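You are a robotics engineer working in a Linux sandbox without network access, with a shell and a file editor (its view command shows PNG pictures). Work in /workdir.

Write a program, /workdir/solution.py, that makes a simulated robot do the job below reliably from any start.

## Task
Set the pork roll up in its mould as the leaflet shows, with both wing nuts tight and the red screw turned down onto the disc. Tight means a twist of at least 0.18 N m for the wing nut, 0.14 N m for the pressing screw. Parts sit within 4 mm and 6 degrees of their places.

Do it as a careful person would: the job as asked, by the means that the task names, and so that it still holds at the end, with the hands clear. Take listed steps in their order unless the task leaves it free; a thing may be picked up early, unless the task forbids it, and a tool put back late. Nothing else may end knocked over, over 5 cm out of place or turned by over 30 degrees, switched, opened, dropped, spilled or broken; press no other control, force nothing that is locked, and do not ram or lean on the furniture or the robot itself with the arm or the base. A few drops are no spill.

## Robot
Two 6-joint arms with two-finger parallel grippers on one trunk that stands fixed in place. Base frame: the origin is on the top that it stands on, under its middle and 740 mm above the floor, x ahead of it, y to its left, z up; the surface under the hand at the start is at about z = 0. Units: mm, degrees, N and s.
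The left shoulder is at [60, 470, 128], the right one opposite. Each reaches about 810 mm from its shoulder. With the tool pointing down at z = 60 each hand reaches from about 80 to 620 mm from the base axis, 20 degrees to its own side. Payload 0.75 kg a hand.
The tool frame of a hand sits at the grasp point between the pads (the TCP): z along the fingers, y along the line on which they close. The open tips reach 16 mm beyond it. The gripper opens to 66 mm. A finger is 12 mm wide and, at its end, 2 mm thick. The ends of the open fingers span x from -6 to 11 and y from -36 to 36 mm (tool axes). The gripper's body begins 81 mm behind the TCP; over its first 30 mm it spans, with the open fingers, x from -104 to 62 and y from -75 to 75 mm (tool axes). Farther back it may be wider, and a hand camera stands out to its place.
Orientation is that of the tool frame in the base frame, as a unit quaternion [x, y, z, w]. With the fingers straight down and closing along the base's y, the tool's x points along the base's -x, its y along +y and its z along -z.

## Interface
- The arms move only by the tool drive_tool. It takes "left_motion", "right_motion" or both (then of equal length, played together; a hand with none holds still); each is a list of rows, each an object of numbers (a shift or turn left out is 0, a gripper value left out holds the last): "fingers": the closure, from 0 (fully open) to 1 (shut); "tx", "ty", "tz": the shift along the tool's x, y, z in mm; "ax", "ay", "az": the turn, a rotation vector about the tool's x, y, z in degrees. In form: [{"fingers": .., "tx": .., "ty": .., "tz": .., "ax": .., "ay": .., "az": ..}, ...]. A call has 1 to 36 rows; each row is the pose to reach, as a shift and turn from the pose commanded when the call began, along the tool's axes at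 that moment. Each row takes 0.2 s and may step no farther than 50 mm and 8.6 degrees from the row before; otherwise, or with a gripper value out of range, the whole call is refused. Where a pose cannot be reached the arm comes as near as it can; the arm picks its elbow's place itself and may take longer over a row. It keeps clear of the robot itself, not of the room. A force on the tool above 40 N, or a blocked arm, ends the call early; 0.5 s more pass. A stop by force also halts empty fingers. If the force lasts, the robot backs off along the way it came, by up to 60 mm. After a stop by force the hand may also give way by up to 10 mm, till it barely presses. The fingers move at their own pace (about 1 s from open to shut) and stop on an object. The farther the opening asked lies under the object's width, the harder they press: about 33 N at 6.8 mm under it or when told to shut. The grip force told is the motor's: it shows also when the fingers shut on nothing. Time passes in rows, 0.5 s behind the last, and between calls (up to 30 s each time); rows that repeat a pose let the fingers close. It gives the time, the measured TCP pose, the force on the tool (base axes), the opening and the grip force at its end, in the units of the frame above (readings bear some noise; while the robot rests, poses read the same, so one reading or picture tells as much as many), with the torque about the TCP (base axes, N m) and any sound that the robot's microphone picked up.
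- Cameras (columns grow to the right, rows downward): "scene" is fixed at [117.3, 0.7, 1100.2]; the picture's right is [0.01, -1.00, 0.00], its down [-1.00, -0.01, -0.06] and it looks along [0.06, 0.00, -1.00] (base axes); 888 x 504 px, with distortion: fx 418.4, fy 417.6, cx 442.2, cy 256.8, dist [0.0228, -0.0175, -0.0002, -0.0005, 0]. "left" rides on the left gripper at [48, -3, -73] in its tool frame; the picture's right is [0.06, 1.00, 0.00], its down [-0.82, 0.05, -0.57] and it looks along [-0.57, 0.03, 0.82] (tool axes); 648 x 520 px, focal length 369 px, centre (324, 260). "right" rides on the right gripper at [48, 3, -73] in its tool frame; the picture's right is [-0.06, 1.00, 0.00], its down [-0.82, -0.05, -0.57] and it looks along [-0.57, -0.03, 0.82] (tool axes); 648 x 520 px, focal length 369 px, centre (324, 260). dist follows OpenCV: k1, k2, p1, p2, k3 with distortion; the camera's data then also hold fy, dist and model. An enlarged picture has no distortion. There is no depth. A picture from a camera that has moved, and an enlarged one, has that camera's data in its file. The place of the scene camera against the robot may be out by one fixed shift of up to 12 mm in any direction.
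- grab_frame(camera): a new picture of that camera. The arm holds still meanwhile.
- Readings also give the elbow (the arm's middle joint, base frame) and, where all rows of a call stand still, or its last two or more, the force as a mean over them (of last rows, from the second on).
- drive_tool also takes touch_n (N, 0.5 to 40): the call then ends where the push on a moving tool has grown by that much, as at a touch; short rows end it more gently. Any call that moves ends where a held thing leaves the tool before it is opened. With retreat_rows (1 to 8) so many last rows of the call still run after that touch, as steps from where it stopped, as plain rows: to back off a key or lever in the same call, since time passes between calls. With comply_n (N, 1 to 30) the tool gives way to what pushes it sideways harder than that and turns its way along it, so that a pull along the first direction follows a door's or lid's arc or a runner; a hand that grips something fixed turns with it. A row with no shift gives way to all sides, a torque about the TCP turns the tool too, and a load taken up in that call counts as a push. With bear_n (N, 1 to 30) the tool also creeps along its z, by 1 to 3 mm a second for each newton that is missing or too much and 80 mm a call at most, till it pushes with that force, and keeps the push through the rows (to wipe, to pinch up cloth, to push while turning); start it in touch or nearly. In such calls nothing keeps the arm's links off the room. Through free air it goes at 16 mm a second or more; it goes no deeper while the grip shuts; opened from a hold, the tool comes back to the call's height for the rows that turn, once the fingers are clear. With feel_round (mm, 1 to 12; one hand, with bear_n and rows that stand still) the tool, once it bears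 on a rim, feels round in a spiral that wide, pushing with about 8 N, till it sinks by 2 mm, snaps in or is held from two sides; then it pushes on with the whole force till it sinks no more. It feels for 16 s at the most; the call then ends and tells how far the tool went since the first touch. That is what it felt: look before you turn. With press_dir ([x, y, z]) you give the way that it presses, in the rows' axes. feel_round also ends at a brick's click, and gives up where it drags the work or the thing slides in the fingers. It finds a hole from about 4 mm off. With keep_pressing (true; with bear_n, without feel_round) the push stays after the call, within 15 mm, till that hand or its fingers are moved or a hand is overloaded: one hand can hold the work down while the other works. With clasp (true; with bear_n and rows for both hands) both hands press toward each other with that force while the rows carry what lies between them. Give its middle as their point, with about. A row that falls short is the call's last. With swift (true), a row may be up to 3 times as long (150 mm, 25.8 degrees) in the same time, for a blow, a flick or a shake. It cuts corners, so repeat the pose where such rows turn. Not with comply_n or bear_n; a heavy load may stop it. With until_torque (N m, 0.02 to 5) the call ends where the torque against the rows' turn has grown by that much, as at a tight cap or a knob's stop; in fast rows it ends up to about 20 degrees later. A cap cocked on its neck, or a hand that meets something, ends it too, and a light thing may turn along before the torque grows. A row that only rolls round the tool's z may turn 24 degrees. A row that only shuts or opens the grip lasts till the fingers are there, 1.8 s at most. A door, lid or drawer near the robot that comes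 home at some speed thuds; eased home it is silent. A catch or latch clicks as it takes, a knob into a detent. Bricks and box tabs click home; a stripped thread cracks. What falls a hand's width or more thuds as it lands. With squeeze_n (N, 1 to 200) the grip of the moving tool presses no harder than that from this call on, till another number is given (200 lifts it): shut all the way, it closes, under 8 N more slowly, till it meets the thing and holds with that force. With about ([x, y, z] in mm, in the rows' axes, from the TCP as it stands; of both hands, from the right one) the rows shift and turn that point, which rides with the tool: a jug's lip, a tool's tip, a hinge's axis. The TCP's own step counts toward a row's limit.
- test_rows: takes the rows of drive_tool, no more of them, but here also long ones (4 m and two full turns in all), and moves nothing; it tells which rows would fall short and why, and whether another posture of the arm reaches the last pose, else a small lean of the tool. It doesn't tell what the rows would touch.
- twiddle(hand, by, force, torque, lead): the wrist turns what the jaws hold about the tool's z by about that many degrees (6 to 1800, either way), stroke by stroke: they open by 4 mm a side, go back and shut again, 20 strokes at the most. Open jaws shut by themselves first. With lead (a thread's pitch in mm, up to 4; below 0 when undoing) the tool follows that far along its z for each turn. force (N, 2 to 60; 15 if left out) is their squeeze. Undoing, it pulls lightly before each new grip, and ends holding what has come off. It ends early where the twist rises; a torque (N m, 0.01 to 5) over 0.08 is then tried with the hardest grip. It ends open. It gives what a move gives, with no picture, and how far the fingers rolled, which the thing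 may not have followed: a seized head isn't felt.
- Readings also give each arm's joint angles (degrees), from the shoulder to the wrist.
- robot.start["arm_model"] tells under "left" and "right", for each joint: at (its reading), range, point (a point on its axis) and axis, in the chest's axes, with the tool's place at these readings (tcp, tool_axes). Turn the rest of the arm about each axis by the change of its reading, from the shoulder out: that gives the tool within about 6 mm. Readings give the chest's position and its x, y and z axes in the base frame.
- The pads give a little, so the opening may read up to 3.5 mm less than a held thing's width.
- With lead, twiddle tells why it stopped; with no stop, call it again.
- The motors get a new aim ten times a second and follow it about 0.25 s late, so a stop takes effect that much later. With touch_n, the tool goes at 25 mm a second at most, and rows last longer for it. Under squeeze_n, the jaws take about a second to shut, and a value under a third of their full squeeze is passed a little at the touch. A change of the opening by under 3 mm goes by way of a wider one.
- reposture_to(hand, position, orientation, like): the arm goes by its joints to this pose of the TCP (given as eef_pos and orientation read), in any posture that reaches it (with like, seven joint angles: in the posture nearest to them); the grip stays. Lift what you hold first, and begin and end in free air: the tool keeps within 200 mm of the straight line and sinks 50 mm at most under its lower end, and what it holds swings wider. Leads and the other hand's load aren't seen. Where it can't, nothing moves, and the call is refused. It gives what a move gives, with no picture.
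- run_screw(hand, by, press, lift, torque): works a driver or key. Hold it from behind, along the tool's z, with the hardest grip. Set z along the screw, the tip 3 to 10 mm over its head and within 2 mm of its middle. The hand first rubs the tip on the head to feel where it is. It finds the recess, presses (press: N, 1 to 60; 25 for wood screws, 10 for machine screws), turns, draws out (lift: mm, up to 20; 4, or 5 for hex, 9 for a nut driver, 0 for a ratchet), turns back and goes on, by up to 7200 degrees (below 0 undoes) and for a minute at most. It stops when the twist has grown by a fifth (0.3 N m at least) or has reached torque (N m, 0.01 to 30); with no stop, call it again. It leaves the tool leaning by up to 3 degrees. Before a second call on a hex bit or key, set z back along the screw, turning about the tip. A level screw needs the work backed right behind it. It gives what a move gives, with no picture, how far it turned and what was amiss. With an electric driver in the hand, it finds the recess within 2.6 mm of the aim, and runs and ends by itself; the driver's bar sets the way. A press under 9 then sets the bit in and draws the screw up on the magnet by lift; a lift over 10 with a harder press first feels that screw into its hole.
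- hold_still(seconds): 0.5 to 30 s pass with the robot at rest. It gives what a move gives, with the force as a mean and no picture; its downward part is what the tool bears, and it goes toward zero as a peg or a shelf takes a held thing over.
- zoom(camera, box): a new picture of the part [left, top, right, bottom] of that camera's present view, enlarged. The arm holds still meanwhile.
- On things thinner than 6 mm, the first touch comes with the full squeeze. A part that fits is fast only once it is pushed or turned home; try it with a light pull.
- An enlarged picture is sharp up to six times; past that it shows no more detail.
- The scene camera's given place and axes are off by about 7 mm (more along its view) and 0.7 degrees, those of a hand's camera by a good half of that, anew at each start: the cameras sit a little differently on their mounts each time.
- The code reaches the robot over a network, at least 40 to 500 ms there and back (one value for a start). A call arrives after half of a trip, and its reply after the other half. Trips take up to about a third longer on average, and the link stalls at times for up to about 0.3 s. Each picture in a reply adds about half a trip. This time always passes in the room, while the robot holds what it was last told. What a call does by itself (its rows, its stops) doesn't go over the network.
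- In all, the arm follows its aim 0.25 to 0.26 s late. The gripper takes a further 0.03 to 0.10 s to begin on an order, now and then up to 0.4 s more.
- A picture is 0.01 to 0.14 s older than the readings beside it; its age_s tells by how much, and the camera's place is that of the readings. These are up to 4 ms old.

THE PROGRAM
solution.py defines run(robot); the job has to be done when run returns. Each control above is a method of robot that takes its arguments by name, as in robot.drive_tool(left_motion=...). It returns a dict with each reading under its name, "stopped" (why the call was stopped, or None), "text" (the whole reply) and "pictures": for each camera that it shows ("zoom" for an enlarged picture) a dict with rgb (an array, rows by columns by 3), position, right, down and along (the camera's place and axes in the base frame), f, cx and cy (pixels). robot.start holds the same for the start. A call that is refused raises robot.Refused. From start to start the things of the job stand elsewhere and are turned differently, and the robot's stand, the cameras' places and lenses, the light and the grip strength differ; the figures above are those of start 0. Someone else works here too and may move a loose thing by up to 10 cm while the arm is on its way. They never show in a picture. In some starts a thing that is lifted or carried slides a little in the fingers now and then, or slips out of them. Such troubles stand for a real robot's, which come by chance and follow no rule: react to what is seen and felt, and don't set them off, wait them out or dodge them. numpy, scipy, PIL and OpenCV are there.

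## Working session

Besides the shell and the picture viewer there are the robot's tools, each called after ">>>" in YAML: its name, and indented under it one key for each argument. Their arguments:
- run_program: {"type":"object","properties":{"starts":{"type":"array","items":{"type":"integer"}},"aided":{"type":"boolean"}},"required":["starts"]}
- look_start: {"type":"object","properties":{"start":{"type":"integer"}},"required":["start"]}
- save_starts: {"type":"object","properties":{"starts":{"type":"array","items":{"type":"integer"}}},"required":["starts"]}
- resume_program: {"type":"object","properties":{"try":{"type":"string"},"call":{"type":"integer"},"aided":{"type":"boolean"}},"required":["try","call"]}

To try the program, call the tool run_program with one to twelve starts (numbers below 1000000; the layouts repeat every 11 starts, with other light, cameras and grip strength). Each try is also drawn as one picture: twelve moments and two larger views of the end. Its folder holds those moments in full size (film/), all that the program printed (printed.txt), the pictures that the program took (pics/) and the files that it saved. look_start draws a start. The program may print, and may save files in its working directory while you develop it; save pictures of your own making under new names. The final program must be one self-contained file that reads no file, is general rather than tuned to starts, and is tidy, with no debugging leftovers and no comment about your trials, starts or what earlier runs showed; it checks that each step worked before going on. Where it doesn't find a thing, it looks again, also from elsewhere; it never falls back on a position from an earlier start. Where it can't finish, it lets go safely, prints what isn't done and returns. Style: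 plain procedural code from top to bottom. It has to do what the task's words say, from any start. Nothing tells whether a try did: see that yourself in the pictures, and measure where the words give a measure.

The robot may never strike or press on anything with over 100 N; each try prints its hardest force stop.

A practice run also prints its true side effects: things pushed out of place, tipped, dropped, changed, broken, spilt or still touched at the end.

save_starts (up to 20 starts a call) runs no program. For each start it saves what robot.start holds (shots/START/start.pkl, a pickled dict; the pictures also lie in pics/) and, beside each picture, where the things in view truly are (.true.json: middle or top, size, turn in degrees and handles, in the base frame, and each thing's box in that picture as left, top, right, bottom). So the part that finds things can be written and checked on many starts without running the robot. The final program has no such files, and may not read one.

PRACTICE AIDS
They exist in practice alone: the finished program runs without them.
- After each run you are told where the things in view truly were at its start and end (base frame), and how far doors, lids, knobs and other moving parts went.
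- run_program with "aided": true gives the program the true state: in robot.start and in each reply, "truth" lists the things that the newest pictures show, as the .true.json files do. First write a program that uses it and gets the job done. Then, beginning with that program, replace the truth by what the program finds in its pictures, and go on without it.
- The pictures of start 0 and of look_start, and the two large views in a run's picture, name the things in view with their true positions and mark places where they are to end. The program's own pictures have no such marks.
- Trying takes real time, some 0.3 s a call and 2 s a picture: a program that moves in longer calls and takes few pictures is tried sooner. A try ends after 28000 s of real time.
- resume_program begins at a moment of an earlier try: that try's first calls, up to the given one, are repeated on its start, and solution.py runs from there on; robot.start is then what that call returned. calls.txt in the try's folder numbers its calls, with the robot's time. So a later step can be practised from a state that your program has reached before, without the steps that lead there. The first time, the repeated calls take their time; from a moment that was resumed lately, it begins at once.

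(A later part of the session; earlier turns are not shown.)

View /workdir/runs/002_start0/pics/001_zoom.png

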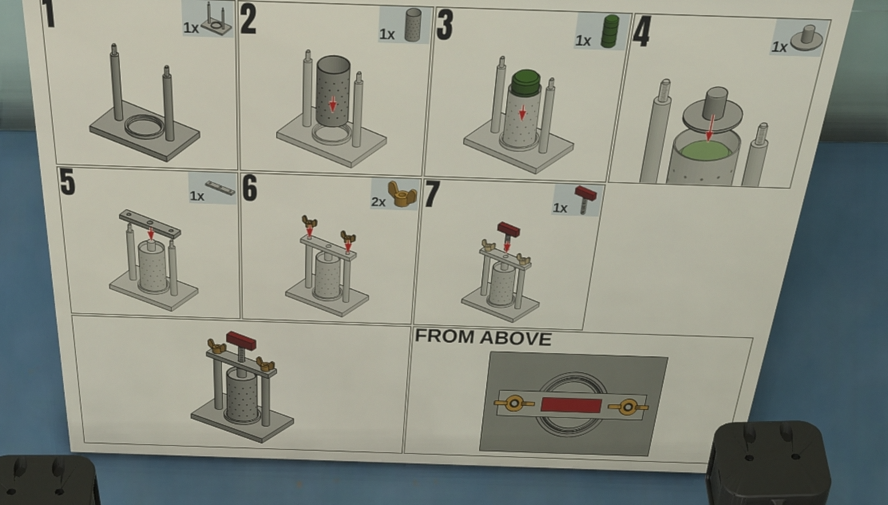

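View /workdir/runs/002_start0/pics/002_zoom.png

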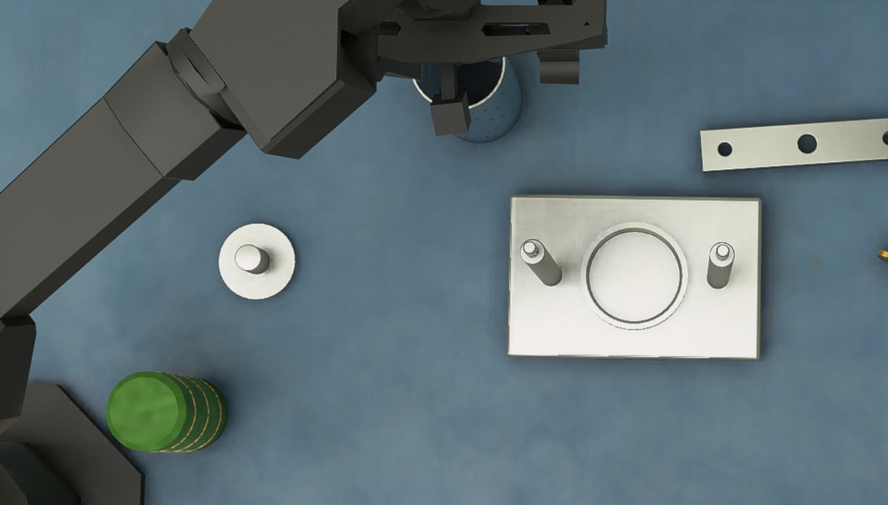

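View /workdir/runs/002_start0/pics/003_zoom.png

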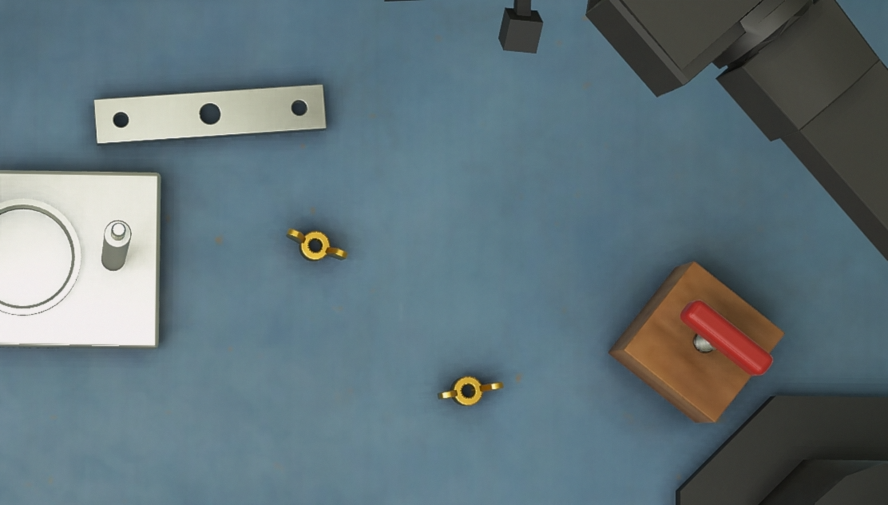

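View /workdir/runs/002_start0/film.png

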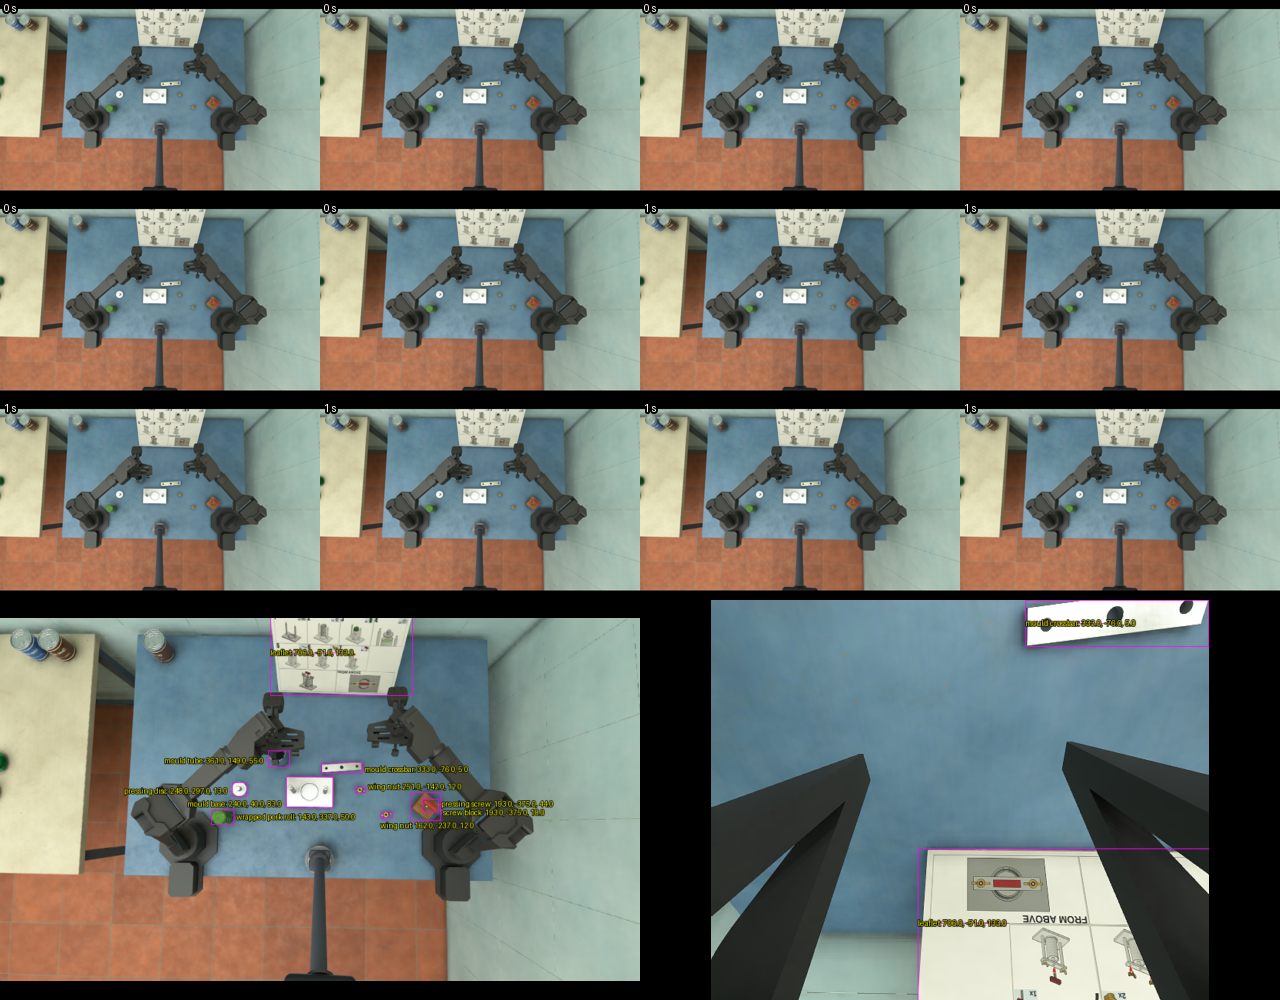

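```bash
cd /workdir; mkdir -p v; python3 -c "
import pickle,numpy as np,cv2
from PIL import Image
ims=[pickle.load(open(f'shots/{s}/start.pkl','rb')) for s in range(20)]
def sheet(l,n):
    while len(l)%n: l.append(np.zeros_like(l[0]))
    return np.vstack([np.hstack(l[i:i+n]) for i in range(0,len(l),n)])
Image.fromarray(sheet([d['pictures']['scene']['rgb'][40:400,170:720] for d in ims[:12]],3)).save('v/a.png')
Image.fromarray(sheet([d['pictures']['scene']['rgb'][40:400,170:720] for d in ims[12:]],3)).save('v/a2.png')
Image.fromarray(sheet([cv2.resize(d['pictures']['left']['rgb'],None,fx=.5,fy=.5,interpolation=cv2.INTER_AREA) for d in ims],5)).save('v/b.png')
for d in ims:
    p=d['pictures']['scene']; print(p['position'],p['along'],p['right'],p['f'],p['dist'],d['left_eef_pos'],d['right_eef_pos'],d['chest position'],d['pictures']['left']['f'], d['arm_model']['left']['point'][0])
"
```

```text
[1.1730e+02 7.0000e-01 1.1002e+03] [ 5.650e-02  3.000e-04 -9.984e-01] [ 0.005 -1.     0.   ] 418.4 [ 0.0228 -0.0175 -0.0002 -0.0005  0.    ] [332.3, 118.5, 261.9] [366.8, -198.6, 226.0] [-0.0, 0.0, 127.9] 368.8 [60.0, 470.0, -48.0]
[ 148.5 -103.1 1048. ] [ 0.0697  0.2182 -0.9734] [ 0.9526 -0.3043  0.    ] 447.8 [ 0.0228 -0.0175 -0.0002 -0.0005  0.    ] [341.0, 241.1, 226.2] [282.2, -59.3, 269.6] [-0.0, 0.0, 128.1] 368.8 [60.0, 470.0, -48.0]
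[ 42.  124.7 991.4] [ 0.2229 -0.1307 -0.9661] [-0.5058 -0.8627  0.    ] 439.3 [ 0.0228 -0.0175 -0.0002 -0.0005  0.    ] [358.5, 214.1, 226.3] [337.6, -103.3, 225.2] [0.1, -0.1, 127.9] 368.8 [60.0, 470.0, -48.0]
[ 173.6   95.3 1067.2] [ 0.084  -0.1478 -0.9854] [-0.8695 -0.4939  0.    ] 451.8 [ 0.0228 -0.0175 -0.0002 -0.0005  0.    ] [319.1, 152.0, 282.2] [334.1, -114.7, 225.4] [-0.0, 0.1, 127.8] 368.8 [60.0, 470.0, -48.0]
[ -13.5  145.8 1090.8] [ 0.2121 -0.1132 -0.9707] [-0.4707 -0.8823  0.    ] 426.2 [ 0.0228 -0.0175 -0.0002 -0.0005  0.    ] [345.4, 69.3, 224.7] [304.1, -180.1, 282.1] [0.2, -0.1, 127.9] 368.8 [60.0, 470.0, -48.0]
[ -21.9   65.7 1029.9] [ 0.3276 -0.0384 -0.944 ] [-0.1165 -0.9932  0.    ] 621.6 [ 0.0228 -0.0175 -0.0002 -0.0005  0.    ] [369.7, 248.9, 226.4] [341.9, -85.5, 224.9] [-0.1, 0.1, 128.1] 368.8 [60.0, 470.0, -48.0]
[  86.9  178.  1044.5] [ 0.1261 -0.1448 -0.9814] [-0.7542 -0.6566  0.    ] 414.7 [ 0.0228 -0.0175 -0.0002 -0.0005  0.    ] [312.1, 165.0, 290.5] [345.9, -71.0, 224.6] [-0.0, -0.0, 128.0] 368.8 [60.0, 470.0, -48.0]
[  -3.9  374.9 1026.7] [ 0.2314 -0.3466 -0.909 ] [-0.8317 -0.5552  0.    ] 566.0 [ 0.0228 -0.0175 -0.0002 -0.0005  0.    ] [305.0, 286.8, 284.9] [288.2, -25.0, 264.6] [0.0, -0.0, 127.9] 368.8 [60.0, 470.0, -48.0]
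[  87.8   72.8 1110.1] [ 0.059  -0.0022 -0.9983] [-0.0365 -0.9993  0.    ] 402.5 [ 0.0228 -0.0175 -0.0002 -0.0005  0.    ] [290.6, 202.1, 285.5] [275.8, -84.6, 279.5] [-0.2, -0.0, 127.9] 368.8 [60.0, 470.0, -48.0]
[ 129.3  112.4 1056.9] [ 0.0306 -0.1502 -0.9882] [-0.9799 -0.1995  0.    ] 454.6 [ 0.0228 -0.0175 -0.0002 -0.0005  0.    ] [367.7, 196.8, 225.6] [325.5, -134.3, 225.6] [-0.2, 0.1, 128.0] 368.8 [60.0, 470.0, -48.0]
[ 154.7 -164.6 1107.3] [ 0.0421  0.0875 -0.9953] [ 0.9011 -0.4337  0.    ] 422.8 [ 0.0228 -0.0175 -0.0002 -0.0005  0.    ] [408.6, 311.1, 226.5] [395.7, -470.8, 220.4] [0.2, -0.0, 128.1] 368.8 [60.0, 470.0, -48.0]
[ -14.4   62.2 1063.9] [ 0.1841 -0.1254 -0.9749] [-0.5628 -0.8266  0.    ] 431.6 [ 0.0228 -0.0175 -0.0002 -0.0005  0.    ] [317.2, 154.7, 225.6] [311.7, -165.4, 226.2] [0.1, -0.1, 128.2] 368.8 [60.0, 470.0, -48.0]
[ 110.9 -163.2 1025.9] [ 0.0986  0.2691 -0.9581] [ 0.939 -0.344  0.   ] 491.4 [ 0.0228 -0.0175 -0.0002 -0.0005  0.    ] [269.0, 230.5, 333.0] [286.2, -37.5, 269.1] [-0.2, -0.0, 128.1] 368.8 [60.0, 470.0, -48.0]
[ -90.5  -28.3 1319.4] [ 0.3069  0.0899 -0.9475] [ 0.2811 -0.9597  0.    ] 681.1 [ 0.0228 -0.0175 -0.0002 -0.0005  0.    ] [384.2, 239.3, 226.4] [333.2, -116.0, 225.2] [-0.1, -0.1, 128.0] 368.8 [60.0, 470.0, -48.0]
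[ 119.9 -170.6 1042.1] [ 0.1553  0.215  -0.9642] [ 0.8107 -0.5854  0.    ] 459.4 [ 0.0228 -0.0175 -0.0002 -0.0005  0.    ] [301.5, 184.5, 279.0] [339.6, -95.9, 246.5] [0.1, 0.1, 128.0] 368.8 [60.0, 470.0, -48.0]
[  43.5  -69.3 1126. ] [ 0.2132  0.0255 -0.9767] [ 0.1186 -0.9929  0.    ] 572.0 [ 0.0228 -0.0175 -0.0002 -0.0005  0.    ] [344.6, 72.9, 224.7] [409.3, -288.6, 226.2] [0.2, 0.2, 128.0] 368.8 [60.0, 470.0, -48.0]
[   9.2  208.8 1391.8] [ 0.1825 -0.1685 -0.9687] [-0.6784 -0.7347  0.    ] 681.1 [ 0.0228 -0.0175 -0.0002 -0.0005  0.    ] [317.3, 153.5, 226.1] [326.3, -133.3, 225.6] [0.0, 0.0, 128.1] 368.8 [60.0, 470.0, -48.0]
[  13.8  193.  1025.1] [ 0.1726 -0.1782 -0.9687] [-0.7184 -0.6956  0.    ] 422.1 [ 0.0228 -0.0175 -0.0002 -0.0005  0.    ] [342.1, 239.3, 252.1] [281.3, -65.8, 249.5] [0.1, -0.1, 127.9] 368.8 [60.0, 470.0, -48.0]
[-229.6  158.5 1358.1] [ 0.3744 -0.0851 -0.9233] [-0.2217 -0.9751  0.    ] 681.1 [ 0.0228 -0.0175 -0.0002 -0.0005  0.    ] [378.5, 367.6, 268.4] [287.8, -28.9, 260.9] [0.1, -0.0, 127.8] 368.8 [60.0, 470.0, -48.0]
[  47.3  115.9 1100. ] [ 0.1334 -0.1642 -0.9774] [-0.7761 -0.6306  0.    ] 397.7 [ 0.0228 -0.0175 -0.0002 -0.0005  0.    ] [301.7, 184.8, 280.3] [342.4, -84.8, 225.1] [-0.0, -0.0, 127.8] 368.8 [60.0, 470.0, -48.0]
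```

View /workdir/v/a.png

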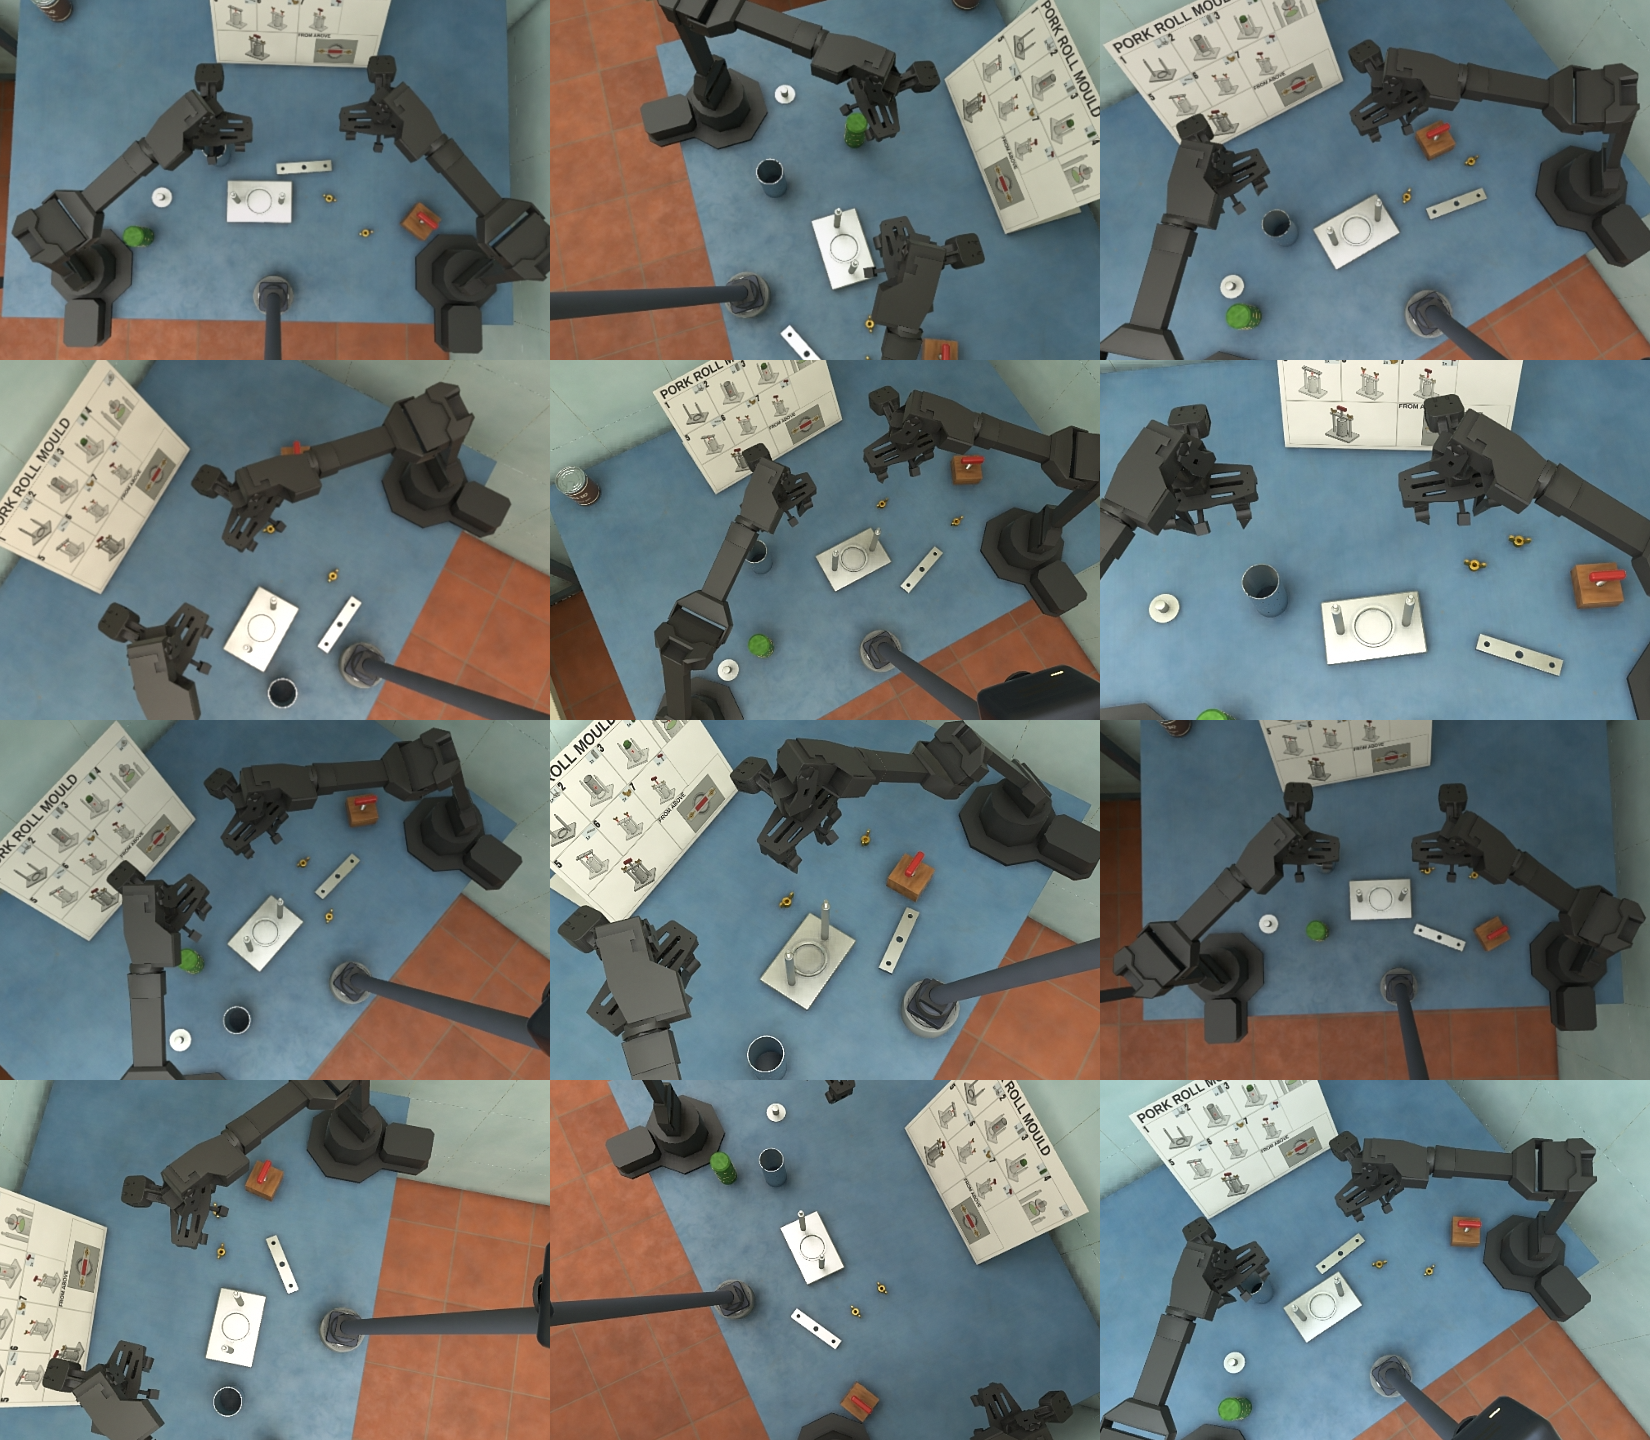

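View /workdir/v/b.png

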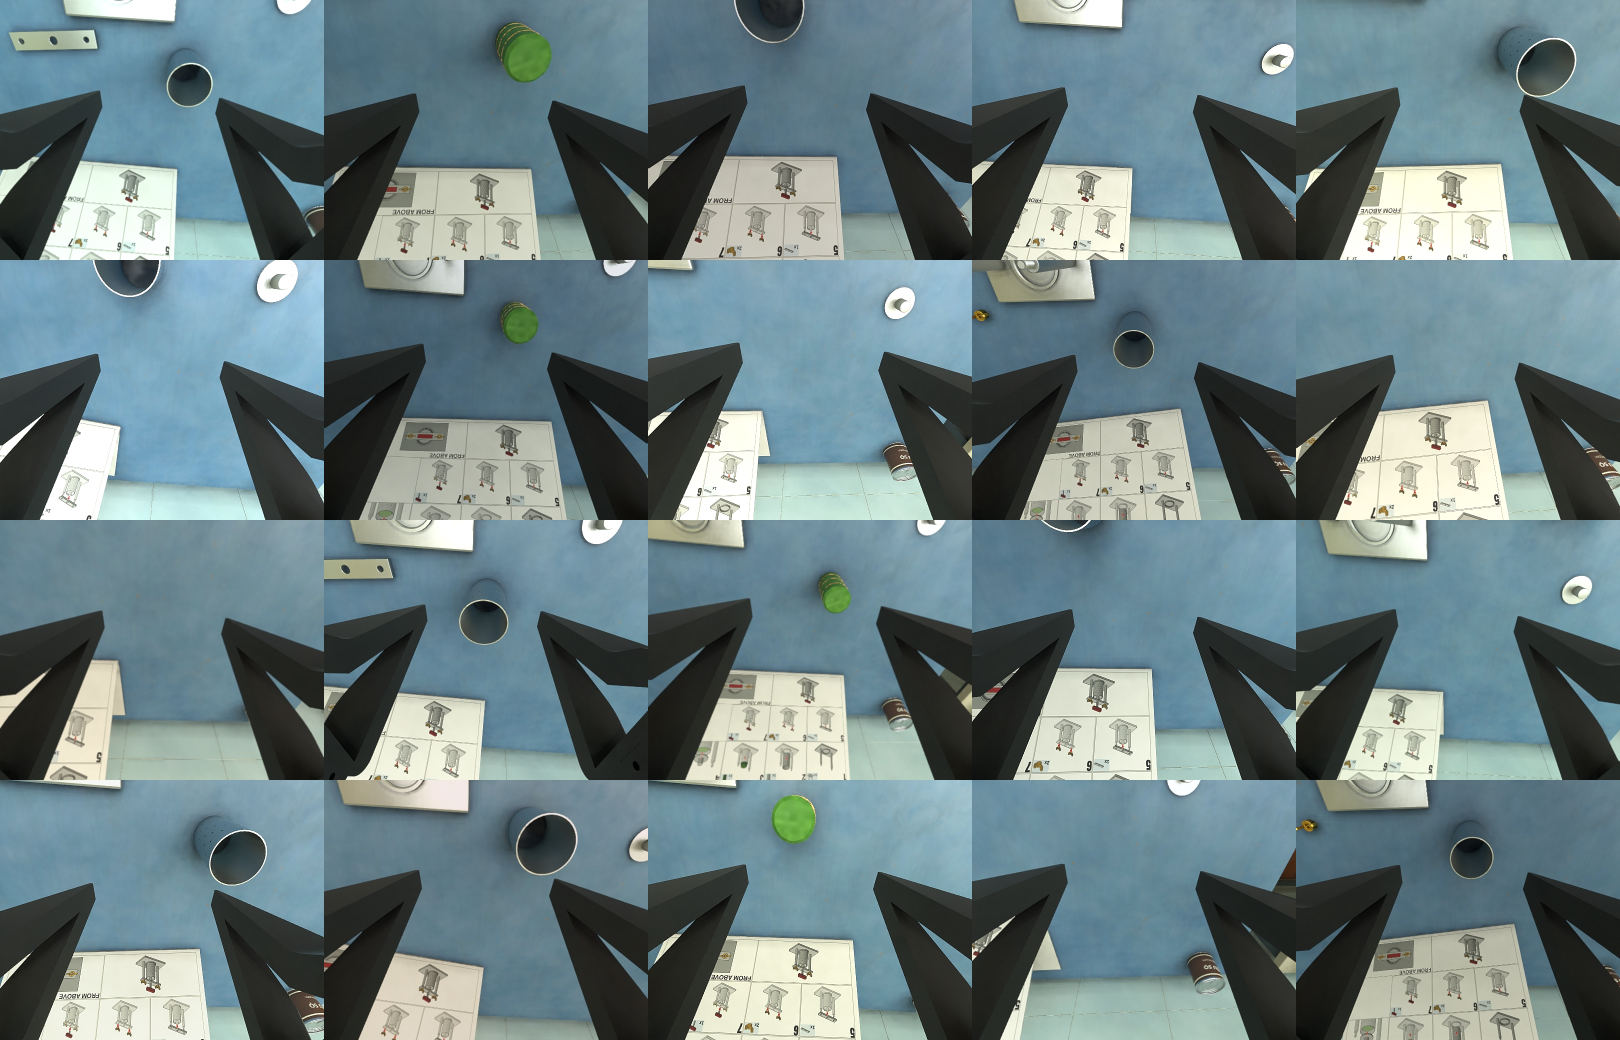

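```bash
cd /workdir; cat > solution.py <<'E'
import os, numpy as np, time
def run(robot):
    print(os.getcwd(), os.listdir('.'))
    print([m for m in dir(robot) if not m.startswith('_')])
    print(robot.start.get('truth'))
    t=time.time()
    r=robot.drive_tool(left_motion=[{'tz':-20}])
    print(time.time()-t); print(r['text']); print({k:v for k,v in r.items() if k not in('text','pictures')}, r['pictures'].keys())
    t=time.time()
    r=robot.drive_tool(left_motion=[{'tz':-20,'tx':30},{'tz':-40,'tx':60},{'tz':-40,'tx':90,'ty':-30},{'tz':-40,'tx':130,'ty':-60},{'tz':-40,'tx':160,'ty':-80}])
    print(time.time()-t); print(r['text'])
    t=time.time()
    r=robot.grab_frame(camera='left'); print(time.time()-t); print(r['text'], r.keys())
    r=robot.hold_still(seconds=1); print(r['text'])
    r=robot.test_rows(left_motion=[{'tz':100,'tx':-500}]); print(r['text'], r.keys())
    r=robot.drive_tool(left_motion=[{'fingers':1}]); print(r['text'])
    r=robot.grab_frame(camera='left')
    r=robot.twiddle(hand='left',by=180); print(r['text'])
E
```

```text
(no output)
```

>>> run_program:
  starts: [0]
  aided: true

```text
start 0: the program ran to its end; ended at 9 s after 8 calls; force stops 0; side effects: none; picture: runs/003_start0/film.png
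truly, at the start (base frame, mm): mould tube middle [361.0, 149.0, 55.0], turned -126.0 degrees; wrapped pork roll middle [143.0, 337.0, 50.0], turned -74.0 degrees; pressing disc middle [248.0, 297.0, 13.0], turned -60.0 degrees; mould crossbar middle [333.0, -76.0, 5.0], turned -85.0 degrees; wing nut middle [251.0, -142.0, 12.0], turned -112.0 degrees; wing nut middle [162.0, -237.0, 12.0], turned -79.0 degrees; pressing screw middle [193.0, -375.0, 44.0], turned -128.0 degrees; mould base middle [240.0, 40.0, 83.0], turned -90.0 degrees; screw block middle [193.0, -375.0, 18.0], turned -128.0 degrees; leaflet middle [706.0, -51.0, 133.0], turned -91.0 degrees
truly, at the end (base frame, mm): mould tube middle [361.0, 149.0, 55.0], turned -126.0 degrees; wrapped pork roll middle [143.0, 337.0, 50.0], turned -74.0 degrees; pressing disc middle [248.0, 297.0, 13.0], turned -60.0 degrees; mould crossbar middle [333.0, -76.0, 5.0], turned -85.0 degrees; wing nut middle [251.0, -142.0, 12.0], turned -112.0 degrees; wing nut middle [162.0, -237.0, 12.0], turned -79.0 degrees; pressing screw middle [193.0, -375.0, 44.0], turned -128.0 degrees; mould base middle [240.0, 40.0, 83.0], turned -90.0 degrees; screw block middle [193.0, -375.0, 18.0], turned -128.0 degrees; leaflet middle [706.0, -51.0, 133.0], turned -91.0 degrees
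eft_opening: 65.8
left_grasp_force: 0.0
left_joint angles: [75.5, 27.2, 0.0, 31.6, 0.2, 121.8, 74.9]
left_elbow: [107.6, 285.1, 369.0]
right_eef_pos: [367.0, -198.8, 225.8]
right_orientation: [-0.002, 1.0, -0.006, -0.005]
right_wrist_force: [2.4, 1.5, -0.2]
right_mean force: [1.41, 1.0, 1.09]
right_ft_torque: [0.04, 0.08, -0.01]
right_opening: 66.3
right_grasp_force: 0.1
right_joint angles: [41.5, 10.4, 0.0, 77.0, -0.1, 93.4, 41.3]
right_elbow: [144.6, -395.5, 413.5]
chest position: [-0.0, 0.0, 127.9]
chest axes: [[1.0, 0.0, 0.0], [0.0, 1.0, 0.0], [0.0, 0.0, 1.0]]
left hand would fall short: row 1 (row 1: joint 5 at its end (1 is at the shoulder); short by 429.0 mm and 0.0 degrees; no clear posture reaches the last pose from here) dict_keys(['stopped', 'text', 'left hand would fall short', 'truth', 'pictures'])
clock: 6.3
left_eef_pos: [171.4, 39.8, 323.4]
left_orientation: [0.003, 1.0, 0.005, 0.0]
left_wrist_force: [0.1, -0.5, 2.1]
left_mean force: [-0.41, 1.39, -0.13]
left_ft_torque: [0.15, 0.13, -0.04]
left_opening: 0.1
left_grasp_force: 26.0
left_joint angles: [75.5, 27.1, 0.0, 31.7, -0.1, 121.8, 75.2]
left_elbow: [107.6, 285.1, 369.0]
right_eef_pos: [366.9, -198.8, 225.7]
right_orientation: [-0.002, 1.0, -0.006, -0.005]
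right_wrist_force: [1.5, 1.5, 0.7]
right_mean force: [1.42, 0.65, 0.9]
right_ft_torque: [0.05, 0.05, -0.01]
right_opening: 66.3
right_grasp_force: 0.0
right_joint angles: [41.5, 10.4, 0.0, 77.0, -0.1, 93.4, 41.3]
right_elbow: [144.6, -395.5, 413.5]
left joints allow a turn about the tool's z of: [250.0, -100.0]
chest position: [-0.0, 0.0, 127.9]
chest axes: [[1.0, 0.0, 0.0], [0.0, 1.0, 0.0], [0.0, 0.0, 1.0]]
clock: 8.8
left_eef_pos: [171.4, 39.7, 323.2]
left_orientation: [0.003, 1.0, 0.005, 0.0]
left_wrist_force: [-0.4, -0.2, 1.7]
left_mean force: [0.16, -0.4, 1.45]
left_ft_torque: [0.16, 0.09, 0.0]
left_opening: 0.1
left_grasp_force: 25.5
left_joint angles: [75.5, 27.1, 0.0, 31.7, -0.1, 121.7, 75.2]
left_elbow: [107.6, 285.1, 369.0]
right_eef_pos: [366.9, -198.8, 225.6]
right_orientation: [-0.002, 1.0, -0.006, -0.005]
right_wrist_force: [1.2, -0.3, 0.9]
right_mean force: [1.19, 0.87, 0.65]
right_ft_torque: [0.0, 0.02, 0.03]
right_opening: 66.3
right_grasp_force: 0.0
right_joint angles: [41.5, 10.4, 0.0, 77.1, -0.1, 93.4, 41.3]
right_elbow: [144.6, -395.5, 413.5]
chest position: [-0.0, 0.0, 127.9]
chest axes: [[1.0, 0.0, 0.0], [0.0, 1.0, 0.0], [0.0, 0.0, 1.0]]
fingers rolled: 0.0
strokes: 0
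stopped: the jaws are shut, and hold nothing
```

```bash
cd /workdir; cat runs/003*/printed.txt; ls runs/003*/pics; cat runs/003*/calls.txt
```

```text
/workdir/runs/003_start0 ['.link', 'solution.py', 'printed.txt', 'pics']
['Refused', 'start']
[{'name': 'mould tube', 'centre': [361.0, 149.0, 55.0], 'size': [59.0, 59.0, 110.0], 'yaw': -126.0, 'tilt': 0, 'foot_top_z': [0.0, 110.0]}, {'name': 'wrapped pork roll', 'centre': [143.0, 337.0, 50.0], 'size': [50.0, 50.0, 100.0], 'yaw': -74.0, 'tilt': 0, 'foot_top_z': [0.0, 100.0]}, {'name': 'pressing disc', 'centre': [248.0, 297.0, 13.0], 'size': [52.0, 52.0, 26.0], 'yaw': -60.0, 'tilt': 0, 'foot_top_z': [0.0, 27.0]}, {'name': 'mould crossbar', 'centre': [333.0, -76.0, 5.0], 'size': [144.0, 28.0, 10.0], 'yaw': -85.0, 'tilt': 0, 'foot_top_z': [0.0, 10.0]}, {'name': 'wing nut', 'centre': [251.0, -142.0, 12.0], 'size': [39.0, 18.0, 24.0], 'yaw': -112.0, 'tilt': 0, 'foot_top_z': [0.0, 24.0]}, {'name': 'wing nut', 'centre': [162.0, -237.0, 12.0], 'size': [39.0, 18.0, 24.0], 'yaw': -79.0, 'tilt': 0, 'foot_top_z': [0.0, 24.0]}, {'name': 'pressing screw', 'centre': [193.0, -375.0, 44.0], 'size': [58.0, 15.0, 72.0], 'yaw': -128.0, 'tilt': 0, 'foot_top_z': [8.0, 80.0]}, {'name': 'mould base', 'centre': [240.0, 40.0, 83.0], 'size': [170.0, 110.0, 166.0], 'yaw': -90.0, 'tilt': 0, 'foot_top_z': [0.0, 166.0]}, {'name': 'screw block', 'centre': [193.0, -375.0, 18.0], 'size': [70.0, 70.0, 36.0], 'yaw': -128.0, 'tilt': 0, 'foot_top_z': [0.0, 36.0]}, {'name': 'leaflet', 'centre': [706.0, -51.0, 133.0], 'size': [420.0, 193.0, 265.0], 'yaw': -91.0, 'tilt': 0, 'foot_top_z': [0.0, 265.0]}]
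0.4220421314239502
clock: 0.9
left_eef_pos: [331.3, 119.2, 284.3]
left_orientation: [0.004, 1.0, 0.004, -0.004]
left_wrist_force: [-5.3, 7.5, -6.1]
left_ft_torque: [-0.08, -0.14, 0.05]
left_opening: 65.8
left_grasp_force: 0.1
left_joint angles: [52.2, 20.6, 0.0, 50.7, 0.1, 109.3, 51.8]
left_elbow: [156.6, 341.0, 389.3]
right_eef_pos: [367.1, -198.7, 225.9]
right_orientation: [-0.001, 1.0, -0.005, -0.005]
right_wrist_force: [0.9, 1.3, 1.3]
right_ft_torque: [0.05, 0.06, 0.02]
right_opening: 66.3
right_grasp_force: 0.0
right_joint angles: [41.5, 10.5, 0.0, 77.0, -0.1, 93.4, 41.3]
right_elbow: [144.6, -395.5, 413.5]
left joints allow a turn about the tool's z of: [220.0, -120.0]
chest position: [-0.0, 0.0, 127.9]
chest axes: [[1.0, 0.0, 0.0], [0.0, 1.0, 0.0], [0.0, 0.0, 1.0]]
{'stopped': None, 'clock': 0.9, 'left_eef_pos': [331.3, 119.2, 284.3], 'left_orientation': [0.004, 1.0, 0.004, -0.004], 'left_wrist_force': [-5.3, 7.5, -6.1], 'left_ft_torque': [-0.08, -0.14, 0.05], 'left_opening': 65.8, 'left_grasp_force': 0.1, 'left_joint angles': [52.2, 20.6, 0.0, 50.7, 0.1, 109.3, 51.8], 'left_elbow': [156.6, 341.0, 389.3], 'right_eef_pos': [367.1, -198.7, 225.9], 'right_orientation': [-0.001, 1.0, -0.005, -0.005], 'right_wrist_force': [0.9, 1.3, 1.3], 'right_ft_torque': [0.05, 0.06, 0.02], 'right_opening': 66.3, 'right_grasp_force': 0.0, 'right_joint angles': [41.5, 10.5, 0.0, 77.0, -0.1, 93.4, 41.3], 'right_elbow': [144.6, -395.5, 413.5], "left joints allow a turn about the tool's z of": [220.0, -120.0], 'chest position': [-0.0, 0.0, 127.9], 'chest axes': [[1.0, 0.0, 0.0], [0.0, 1.0, 0.0], [0.0, 0.0, 1.0]], 'truth': [{'name': 'mould tube', 'centre': [361.0, 149.0, 55.0], 'size': [59.0, 59.0, 110.0], 'yaw': -126.0, 'tilt': 0, 'foot_top_z': [0.0, 110.0]}, {'name': 'wrapped pork roll',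 'centre': [143.0, 337.0, 50.0], 'size': [50.0, 50.0, 100.0], 'yaw': -74.0, 'tilt': 0, 'foot_top_z': [0.0, 100.0]}, {'name': 'pressing disc', 'centre': [248.0, 297.0, 13.0], 'size': [52.0, 52.0, 26.0], 'yaw': -60.0, 'tilt': 0, 'foot_top_z': [0.0, 27.0]}, {'name': 'mould crossbar', 'centre': [333.0, -76.0, 5.0], 'size': [144.0, 28.0, 10.0], 'yaw': -85.0, 'tilt': 0, 'foot_top_z': [0.0, 10.0]}, {'name': 'wing nut', 'centre': [251.0, -142.0, 12.0], 'size': [39.0, 18.0, 24.0], 'yaw': -112.0, 'tilt': 0, 'foot_top_z': [0.0, 24.0]}, {'name': 'wing nut', 'centre': [162.0, -237.0, 12.0], 'size': [39.0, 18.0, 24.0], 'yaw': -79.0, 'tilt': 0, 'foot_top_z': [0.0, 24.0]}, {'name': 'pressing screw', 'centre': [193.0, -375.0, 44.0], 'size': [58.0, 15.0, 72.0], 'yaw': -128.0, 'tilt': 0, 'foot_top_z': [8.0, 80.0]}, {'name': 'mould base', 'centre': [240.0, 40.0, 83.0], 'size': [170.0, 110.0, 166.0], 'yaw': -90.0, 'tilt': 0, 'foot_top_z': [0.0, 166.0]}, {'name': 'screw block', 'centre': [193.0, -375.0, 18.0], 'size': [70.0, 70.0, 36.0], 'yaw': -128.0, 'tilt': 0, 'foot_top_z': [0.0, 36.0]}, {'name': 'leaflet', 'centre': [706.0, -51.0, 133.0], 'size': [420.0, 193.0, 265.0], 'yaw': -91.0, 'tilt': 0, 'foot_top_z': [0.0, 265.0]}]} dict_keys([])
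0.6401932239532471
clock: 2.5
left_eef_pos: [170.3, 39.8, 323.3]
left_orientation: [0.006, 1.0, 0.005, -0.002]
left_wrist_force: [-1.8, 9.6, -7.2]
left_ft_torque: [-0.18, -0.06, 0.01]
left_opening: 65.8
left_grasp_force: 0.2
left_joint angles: [75.5, 27.1, 0.0, 31.8, 0.2, 121.7, 74.9]
left_elbow: [107.6, 285.1, 369.0]
right_eef_pos: [367.0, -198.8, 225.8]
right_orientation: [-0.002, 1.0, -0.005, -0.005]
right_wrist_force: [2.5, 1.1, 1.2]
right_ft_torque: [0.03, 0.08, 0.03]
right_opening: 66.3
right_grasp_force: 0.0
right_joint angles: [41.5, 10.5, 0.0, 77.0, -0.1, 93.4, 41.3]
right_elbow: [144.6, -395.5, 413.5]
left joints allow a turn about the tool's z of: [250.0, -100.0]
chest position: [-0.0, 0.0, 127.9]
chest axes: [[1.0, 0.0, 0.0], [0.0, 1.0, 0.0], [0.0, 0.0, 1.0]]
0.9585056304931641
taken dict_keys(['stopped', 'text', 'taken', 'truth', 'pictures'])
clock: 4.5
left_eef_pos: [170.4, 39.6, 323.6]
left_orientation: [0.006, 1.0, 0.004, -0.002]
left_wrist_force: [-1.7, 8.5, -6.4]
left_mean force: [-2.49, 9.77, -7.43]
left_ft_torque: [-0.21, -0.06, -0.06]
left_opening: 65.8
left_grasp_force: 0.0
left_joint angles: [75.5, 27.2, 0.0, 31.6, 0.2, 121.8, 74.9]
left_elbow: [107.6, 285.1, 369.0]
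right_eef_pos: [367.0, -198.8, 225.8]
right_orientation: [-0.002, 1.0, -0.006, -0.005]
right_wrist_force: [2.4, 1.5, -0.2]
right_mean force: [1.41, 1.0, 1.09]
right_ft_torque: [0.04, 0.08, -0.01]
right_opening: 66.3
right_grasp_force: 0.1
right_joint angles: [41.5, 10.4, 0.0, 77.0, -0.1, 93.4, 41.3]
right_elbow: [144.6, -395.5, 413.5]
chest position: [-0.0, 0.0, 127.9]
chest axes: [[1.0, 0.0, 0.0], [0.0, 1.0, 0.0], [0.0, 0.0, 1.0]]
left hand would fall short: row 1 (row 1: joint 5 at its end (1 is at the shoulder); short by 429.0 mm and 0.0 degrees; no clear posture reaches the last pose from here) dict_keys(['stopped', 'text', 'left hand would fall short', 'truth', 'pictures'])
clock: 6.3
left_eef_pos: [171.4, 39.8, 323.4]
left_orientation: [0.003, 1.0, 0.005, 0.0]
left_wrist_force: [0.1, -0.5, 2.1]
left_mean force: [-0.41, 1.39, -0.13]
left_ft_torque: [0.15, 0.13, -0.04]
left_opening: 0.1
left_grasp_force: 26.0
left_joint angles: [75.5, 27.1, 0.0, 31.7, -0.1, 121.8, 75.2]
left_elbow: [107.6, 285.1, 369.0]
right_eef_pos: [366.9, -198.8, 225.7]
right_orientation: [-0.002, 1.0, -0.006, -0.005]
right_wrist_force: [1.5, 1.5, 0.7]
right_mean force: [1.42, 0.65, 0.9]
right_ft_torque: [0.05, 0.05, -0.01]
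right_opening: 66.3
right_grasp_force: 0.0
right_joint angles: [41.5, 10.4, 0.0, 77.0, -0.1, 93.4, 41.3]
right_elbow: [144.6, -395.5, 413.5]
left joints allow a turn about the tool's z of: [250.0, -100.0]
chest position: [-0.0, 0.0, 127.9]
chest axes: [[1.0, 0.0, 0.0], [0.0, 1.0, 0.0], [0.0, 0.0, 1.0]]
clock: 8.8
left_eef_pos: [171.4, 39.7, 323.2]
left_orientation: [0.003, 1.0, 0.005, 0.0]
left_wrist_force: [-0.4, -0.2, 1.7]
left_mean force: [0.16, -0.4, 1.45]
left_ft_torque: [0.16, 0.09, 0.0]
left_opening: 0.1
left_grasp_force: 25.5
left_joint angles: [75.5, 27.1, 0.0, 31.7, -0.1, 121.7, 75.2]
left_elbow: [107.6, 285.1, 369.0]
right_eef_pos: [366.9, -198.8, 225.6]
right_orientation: [-0.002, 1.0, -0.006, -0.005]
right_wrist_force: [1.2, -0.3, 0.9]
right_mean force: [1.19, 0.87, 0.65]
right_ft_torque: [0.0, 0.02, 0.03]
right_opening: 66.3
right_grasp_force: 0.0
right_joint angles: [41.5, 10.4, 0.0, 77.1, -0.1, 93.4, 41.3]
right_elbow: [144.6, -395.5, 413.5]
chest position: [-0.0, 0.0, 127.9]
chest axes: [[1.0, 0.0, 0.0], [0.0, 1.0, 0.0], [0.0, 0.0, 1.0]]
fingers rolled: 0.0
strokes: 0
stopped: the jaws are shut, and hold nothing
000_left.json
000_left.png
000_right.json
000_right.png
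000_scene.json
000_scene.png
003_left.json
003_left.png
008_left.json
008_left.png
1 0.9 s drive_tool
2 2.5 s drive_tool
3 2.7 s grab_frame
4 4.5 s hold_still
5 4.7 s test_rows
6 6.3 s drive_tool
7 6.5 s grab_frame
8 8.8 s twiddle
```

```bash
mkdir -p /workdir/dev && cd /workdir/dev && cat > lib0.py <<'E'
import numpy as np, pickle, json, cv2
from scipy.spatial.transform import Rotation as Rot
np.set_printoptions(precision=2, suppress=True, linewidth=160)
class S: pass
def init(robot):
    S.robot=robot; S.r=robot.start; S.log=open('log.txt','w'); S.recs=[]; S.n=0
def log(*a):
    print(*a,file=S.log,flush=True)
def call(name,**k):
    r=getattr(S.robot,name)(**k); S.n+=1
    if 'left_eef_pos' in r: S.r=r
    if r.get('stopped'): log('STOP',S.n,name,r['stopped'])
    return r
def pose(h):
    return np.array(S.r[h+'_eef_pos']), Rot.from_quat(S.r[h+'_orientation']).as_matrix()
def down(yaw,pitch=0,roll=0):
    return Rot.from_euler('z',yaw,degrees=True).as_matrix()@np.diag([-1.,1,-1])@Rot.from_euler('yx',[pitch,roll],degrees=True).as_matrix()
def rows_to(h,p,R,step=40,astep=7.5):
    p0,R0=pose(h); d=R0.T@(np.array(p,float)-p0); w=Rot.from_matrix(R0.T@R).as_rotvec(degrees=True)
    n=int(max(1,np.ceil(np.linalg.norm(d)/step),np.ceil(np.linalg.norm(w)/astep)))
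    return [dict(zip(('tx','ty','tz','ax','ay','az'),map(float,np.r_[d,w]*(i+1)/n))) for i in range(n)]
def move(h,p,R,**k):
    r=call('drive_tool',**{h+'_motion':rows_to(h,p,R)},**k)
    p1,R1=pose(h); log('move',h,np.array(p,float),'err',p1-p,Rot.from_matrix(R1@R.T).as_rotvec(degrees=True),'F',r[h+'_wrist_force'],'q',r[h+'_joint angles'])
    return r
def snap(cam,box=None,tag=''):
    r=call('grab_frame',camera=cam) if box is None else call('zoom',camera=cam,box=[int(b) for b in box])
    pic=r['pictures'][cam if box is None else 'zoom']
    S.recs.append(dict(cam=cam,tag=tag,n=S.n,pic=pic,truth=r.get('truth'),read={k:v for k,v in S.r.items() if k not in('pictures','text','truth')}))
    return pic
def done():
    pickle.dump(dict(recs=S.recs,arm=S.robot.start.get('arm_model'),truth=S.robot.start.get('truth')),open('recs.pkl','wb'))
def project(c,P):
    d=np.atleast_2d(P)-c['position']; z=d@c['along']; x=d@c['right']/z; y=d@c['down']/z
    if 'dist' in c:
        k1,k2,p1,p2,k3=c['dist']; r2=x*x+y*y; g=1+k1*r2+k2*r2**2+k3*r2**3
        x,y=x*g+2*p1*x*y+p2*(r2+2*x*x),y*g+p1*(r2+2*y*y)+2*p2*x*y
    return np.c_[c['cx']+c['f']*x,c['cy']+c.get('fy',c['f'])*y]
def cam_pose(h,look,dist,yaw,pitch):
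    R=down(yaw,pitch); a=R@np.array([-.57,0,.82]); c=np.array(look,float)-a*dist
    return c-R@np.array([48,0,-73.]),R
E
cat > ../solution.py <<'E'
import sys; sys.path.insert(0,'/workdir/dev')
from lib0 import *
def run(robot):
    init(robot)
    T={}
    for t in robot.start['truth']: T.setdefault(t['name'],np.array(t['centre']))
    move('left',[400,400,260],down(0)); move('right',[400,-400,260],down(0))
    sc=snap('scene')
    for n in T:
        if n in('leaflet','screw block'): continue
        u,v=project(sc,T[n])[0]; snap('scene',[u-74,v-42,u+74,v+42],n)
    # left looks at base
    for p,yaw,pitch in [([200,250,260],0,0),([140,40,260],0,0),([200,160,260],-90,0),([200,60,260],-45,20),([240,80,260],-90,30),([200,40,230],0,30)]:
        move('left',p,down(yaw,pitch)); snap('left',tag='base')
    move('left',[400,400,260],down(0))
    for p,yaw,pitch in [([200,-200,260],0,0),([140,40,260],0,0),([240,-100,260],90,0),([240,-200,200],90,-30),([240,-200,130],90,-30)]:
        move('right',p,down(yaw,pitch)); snap('right',tag='base')
    done()
E
```

```text
(no output)
```

>>> run_program:
  starts: [0]
  aided: true

```text
start 0: the program ran to its end; ended at 35 s after 33 calls; force stops 0; side effects: none; picture: runs/004_start0/film.png
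truly, at the start (base frame, mm): mould tube middle [361.0, 149.0, 55.0], turned -126.0 degrees; wrapped pork roll middle [143.0, 337.0, 50.0], turned -74.0 degrees; pressing disc middle [248.0, 297.0, 13.0], turned -60.0 degrees; mould crossbar middle [333.0, -76.0, 5.0], turned -85.0 degrees; wing nut middle [251.0, -142.0, 12.0], turned -112.0 degrees; wing nut middle [162.0, -237.0, 12.0], turned -79.0 degrees; pressing screw middle [193.0, -375.0, 44.0], turned -128.0 degrees; mould base middle [240.0, 40.0, 83.0], turned -90.0 degrees; screw block middle [193.0, -375.0, 18.0], turned -128.0 degrees; leaflet middle [706.0, -51.0, 133.0], turned -91.0 degrees
truly, at the end (base frame, mm): mould tube middle [361.0, 149.0, 55.0], turned -126.0 degrees; wrapped pork roll middle [143.0, 337.0, 50.0], turned -74.0 degrees; pressing disc middle [248.0, 297.0, 13.0], turned -60.0 degrees; mould crossbar middle [333.0, -76.0, 5.0], turned -85.0 degrees; wing nut middle [251.0, -142.0, 12.0], turned -112.0 degrees; wing nut middle [162.0, -237.0, 12.0], turned -79.0 degrees; pressing screw middle [193.0, -375.0, 44.0], turned -128.0 degrees; screw block middle [193.0, -375.0, 18.0], turned -128.0 degrees; mould base middle [240.0, 40.0, 83.0], turned -90.0 degrees
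```

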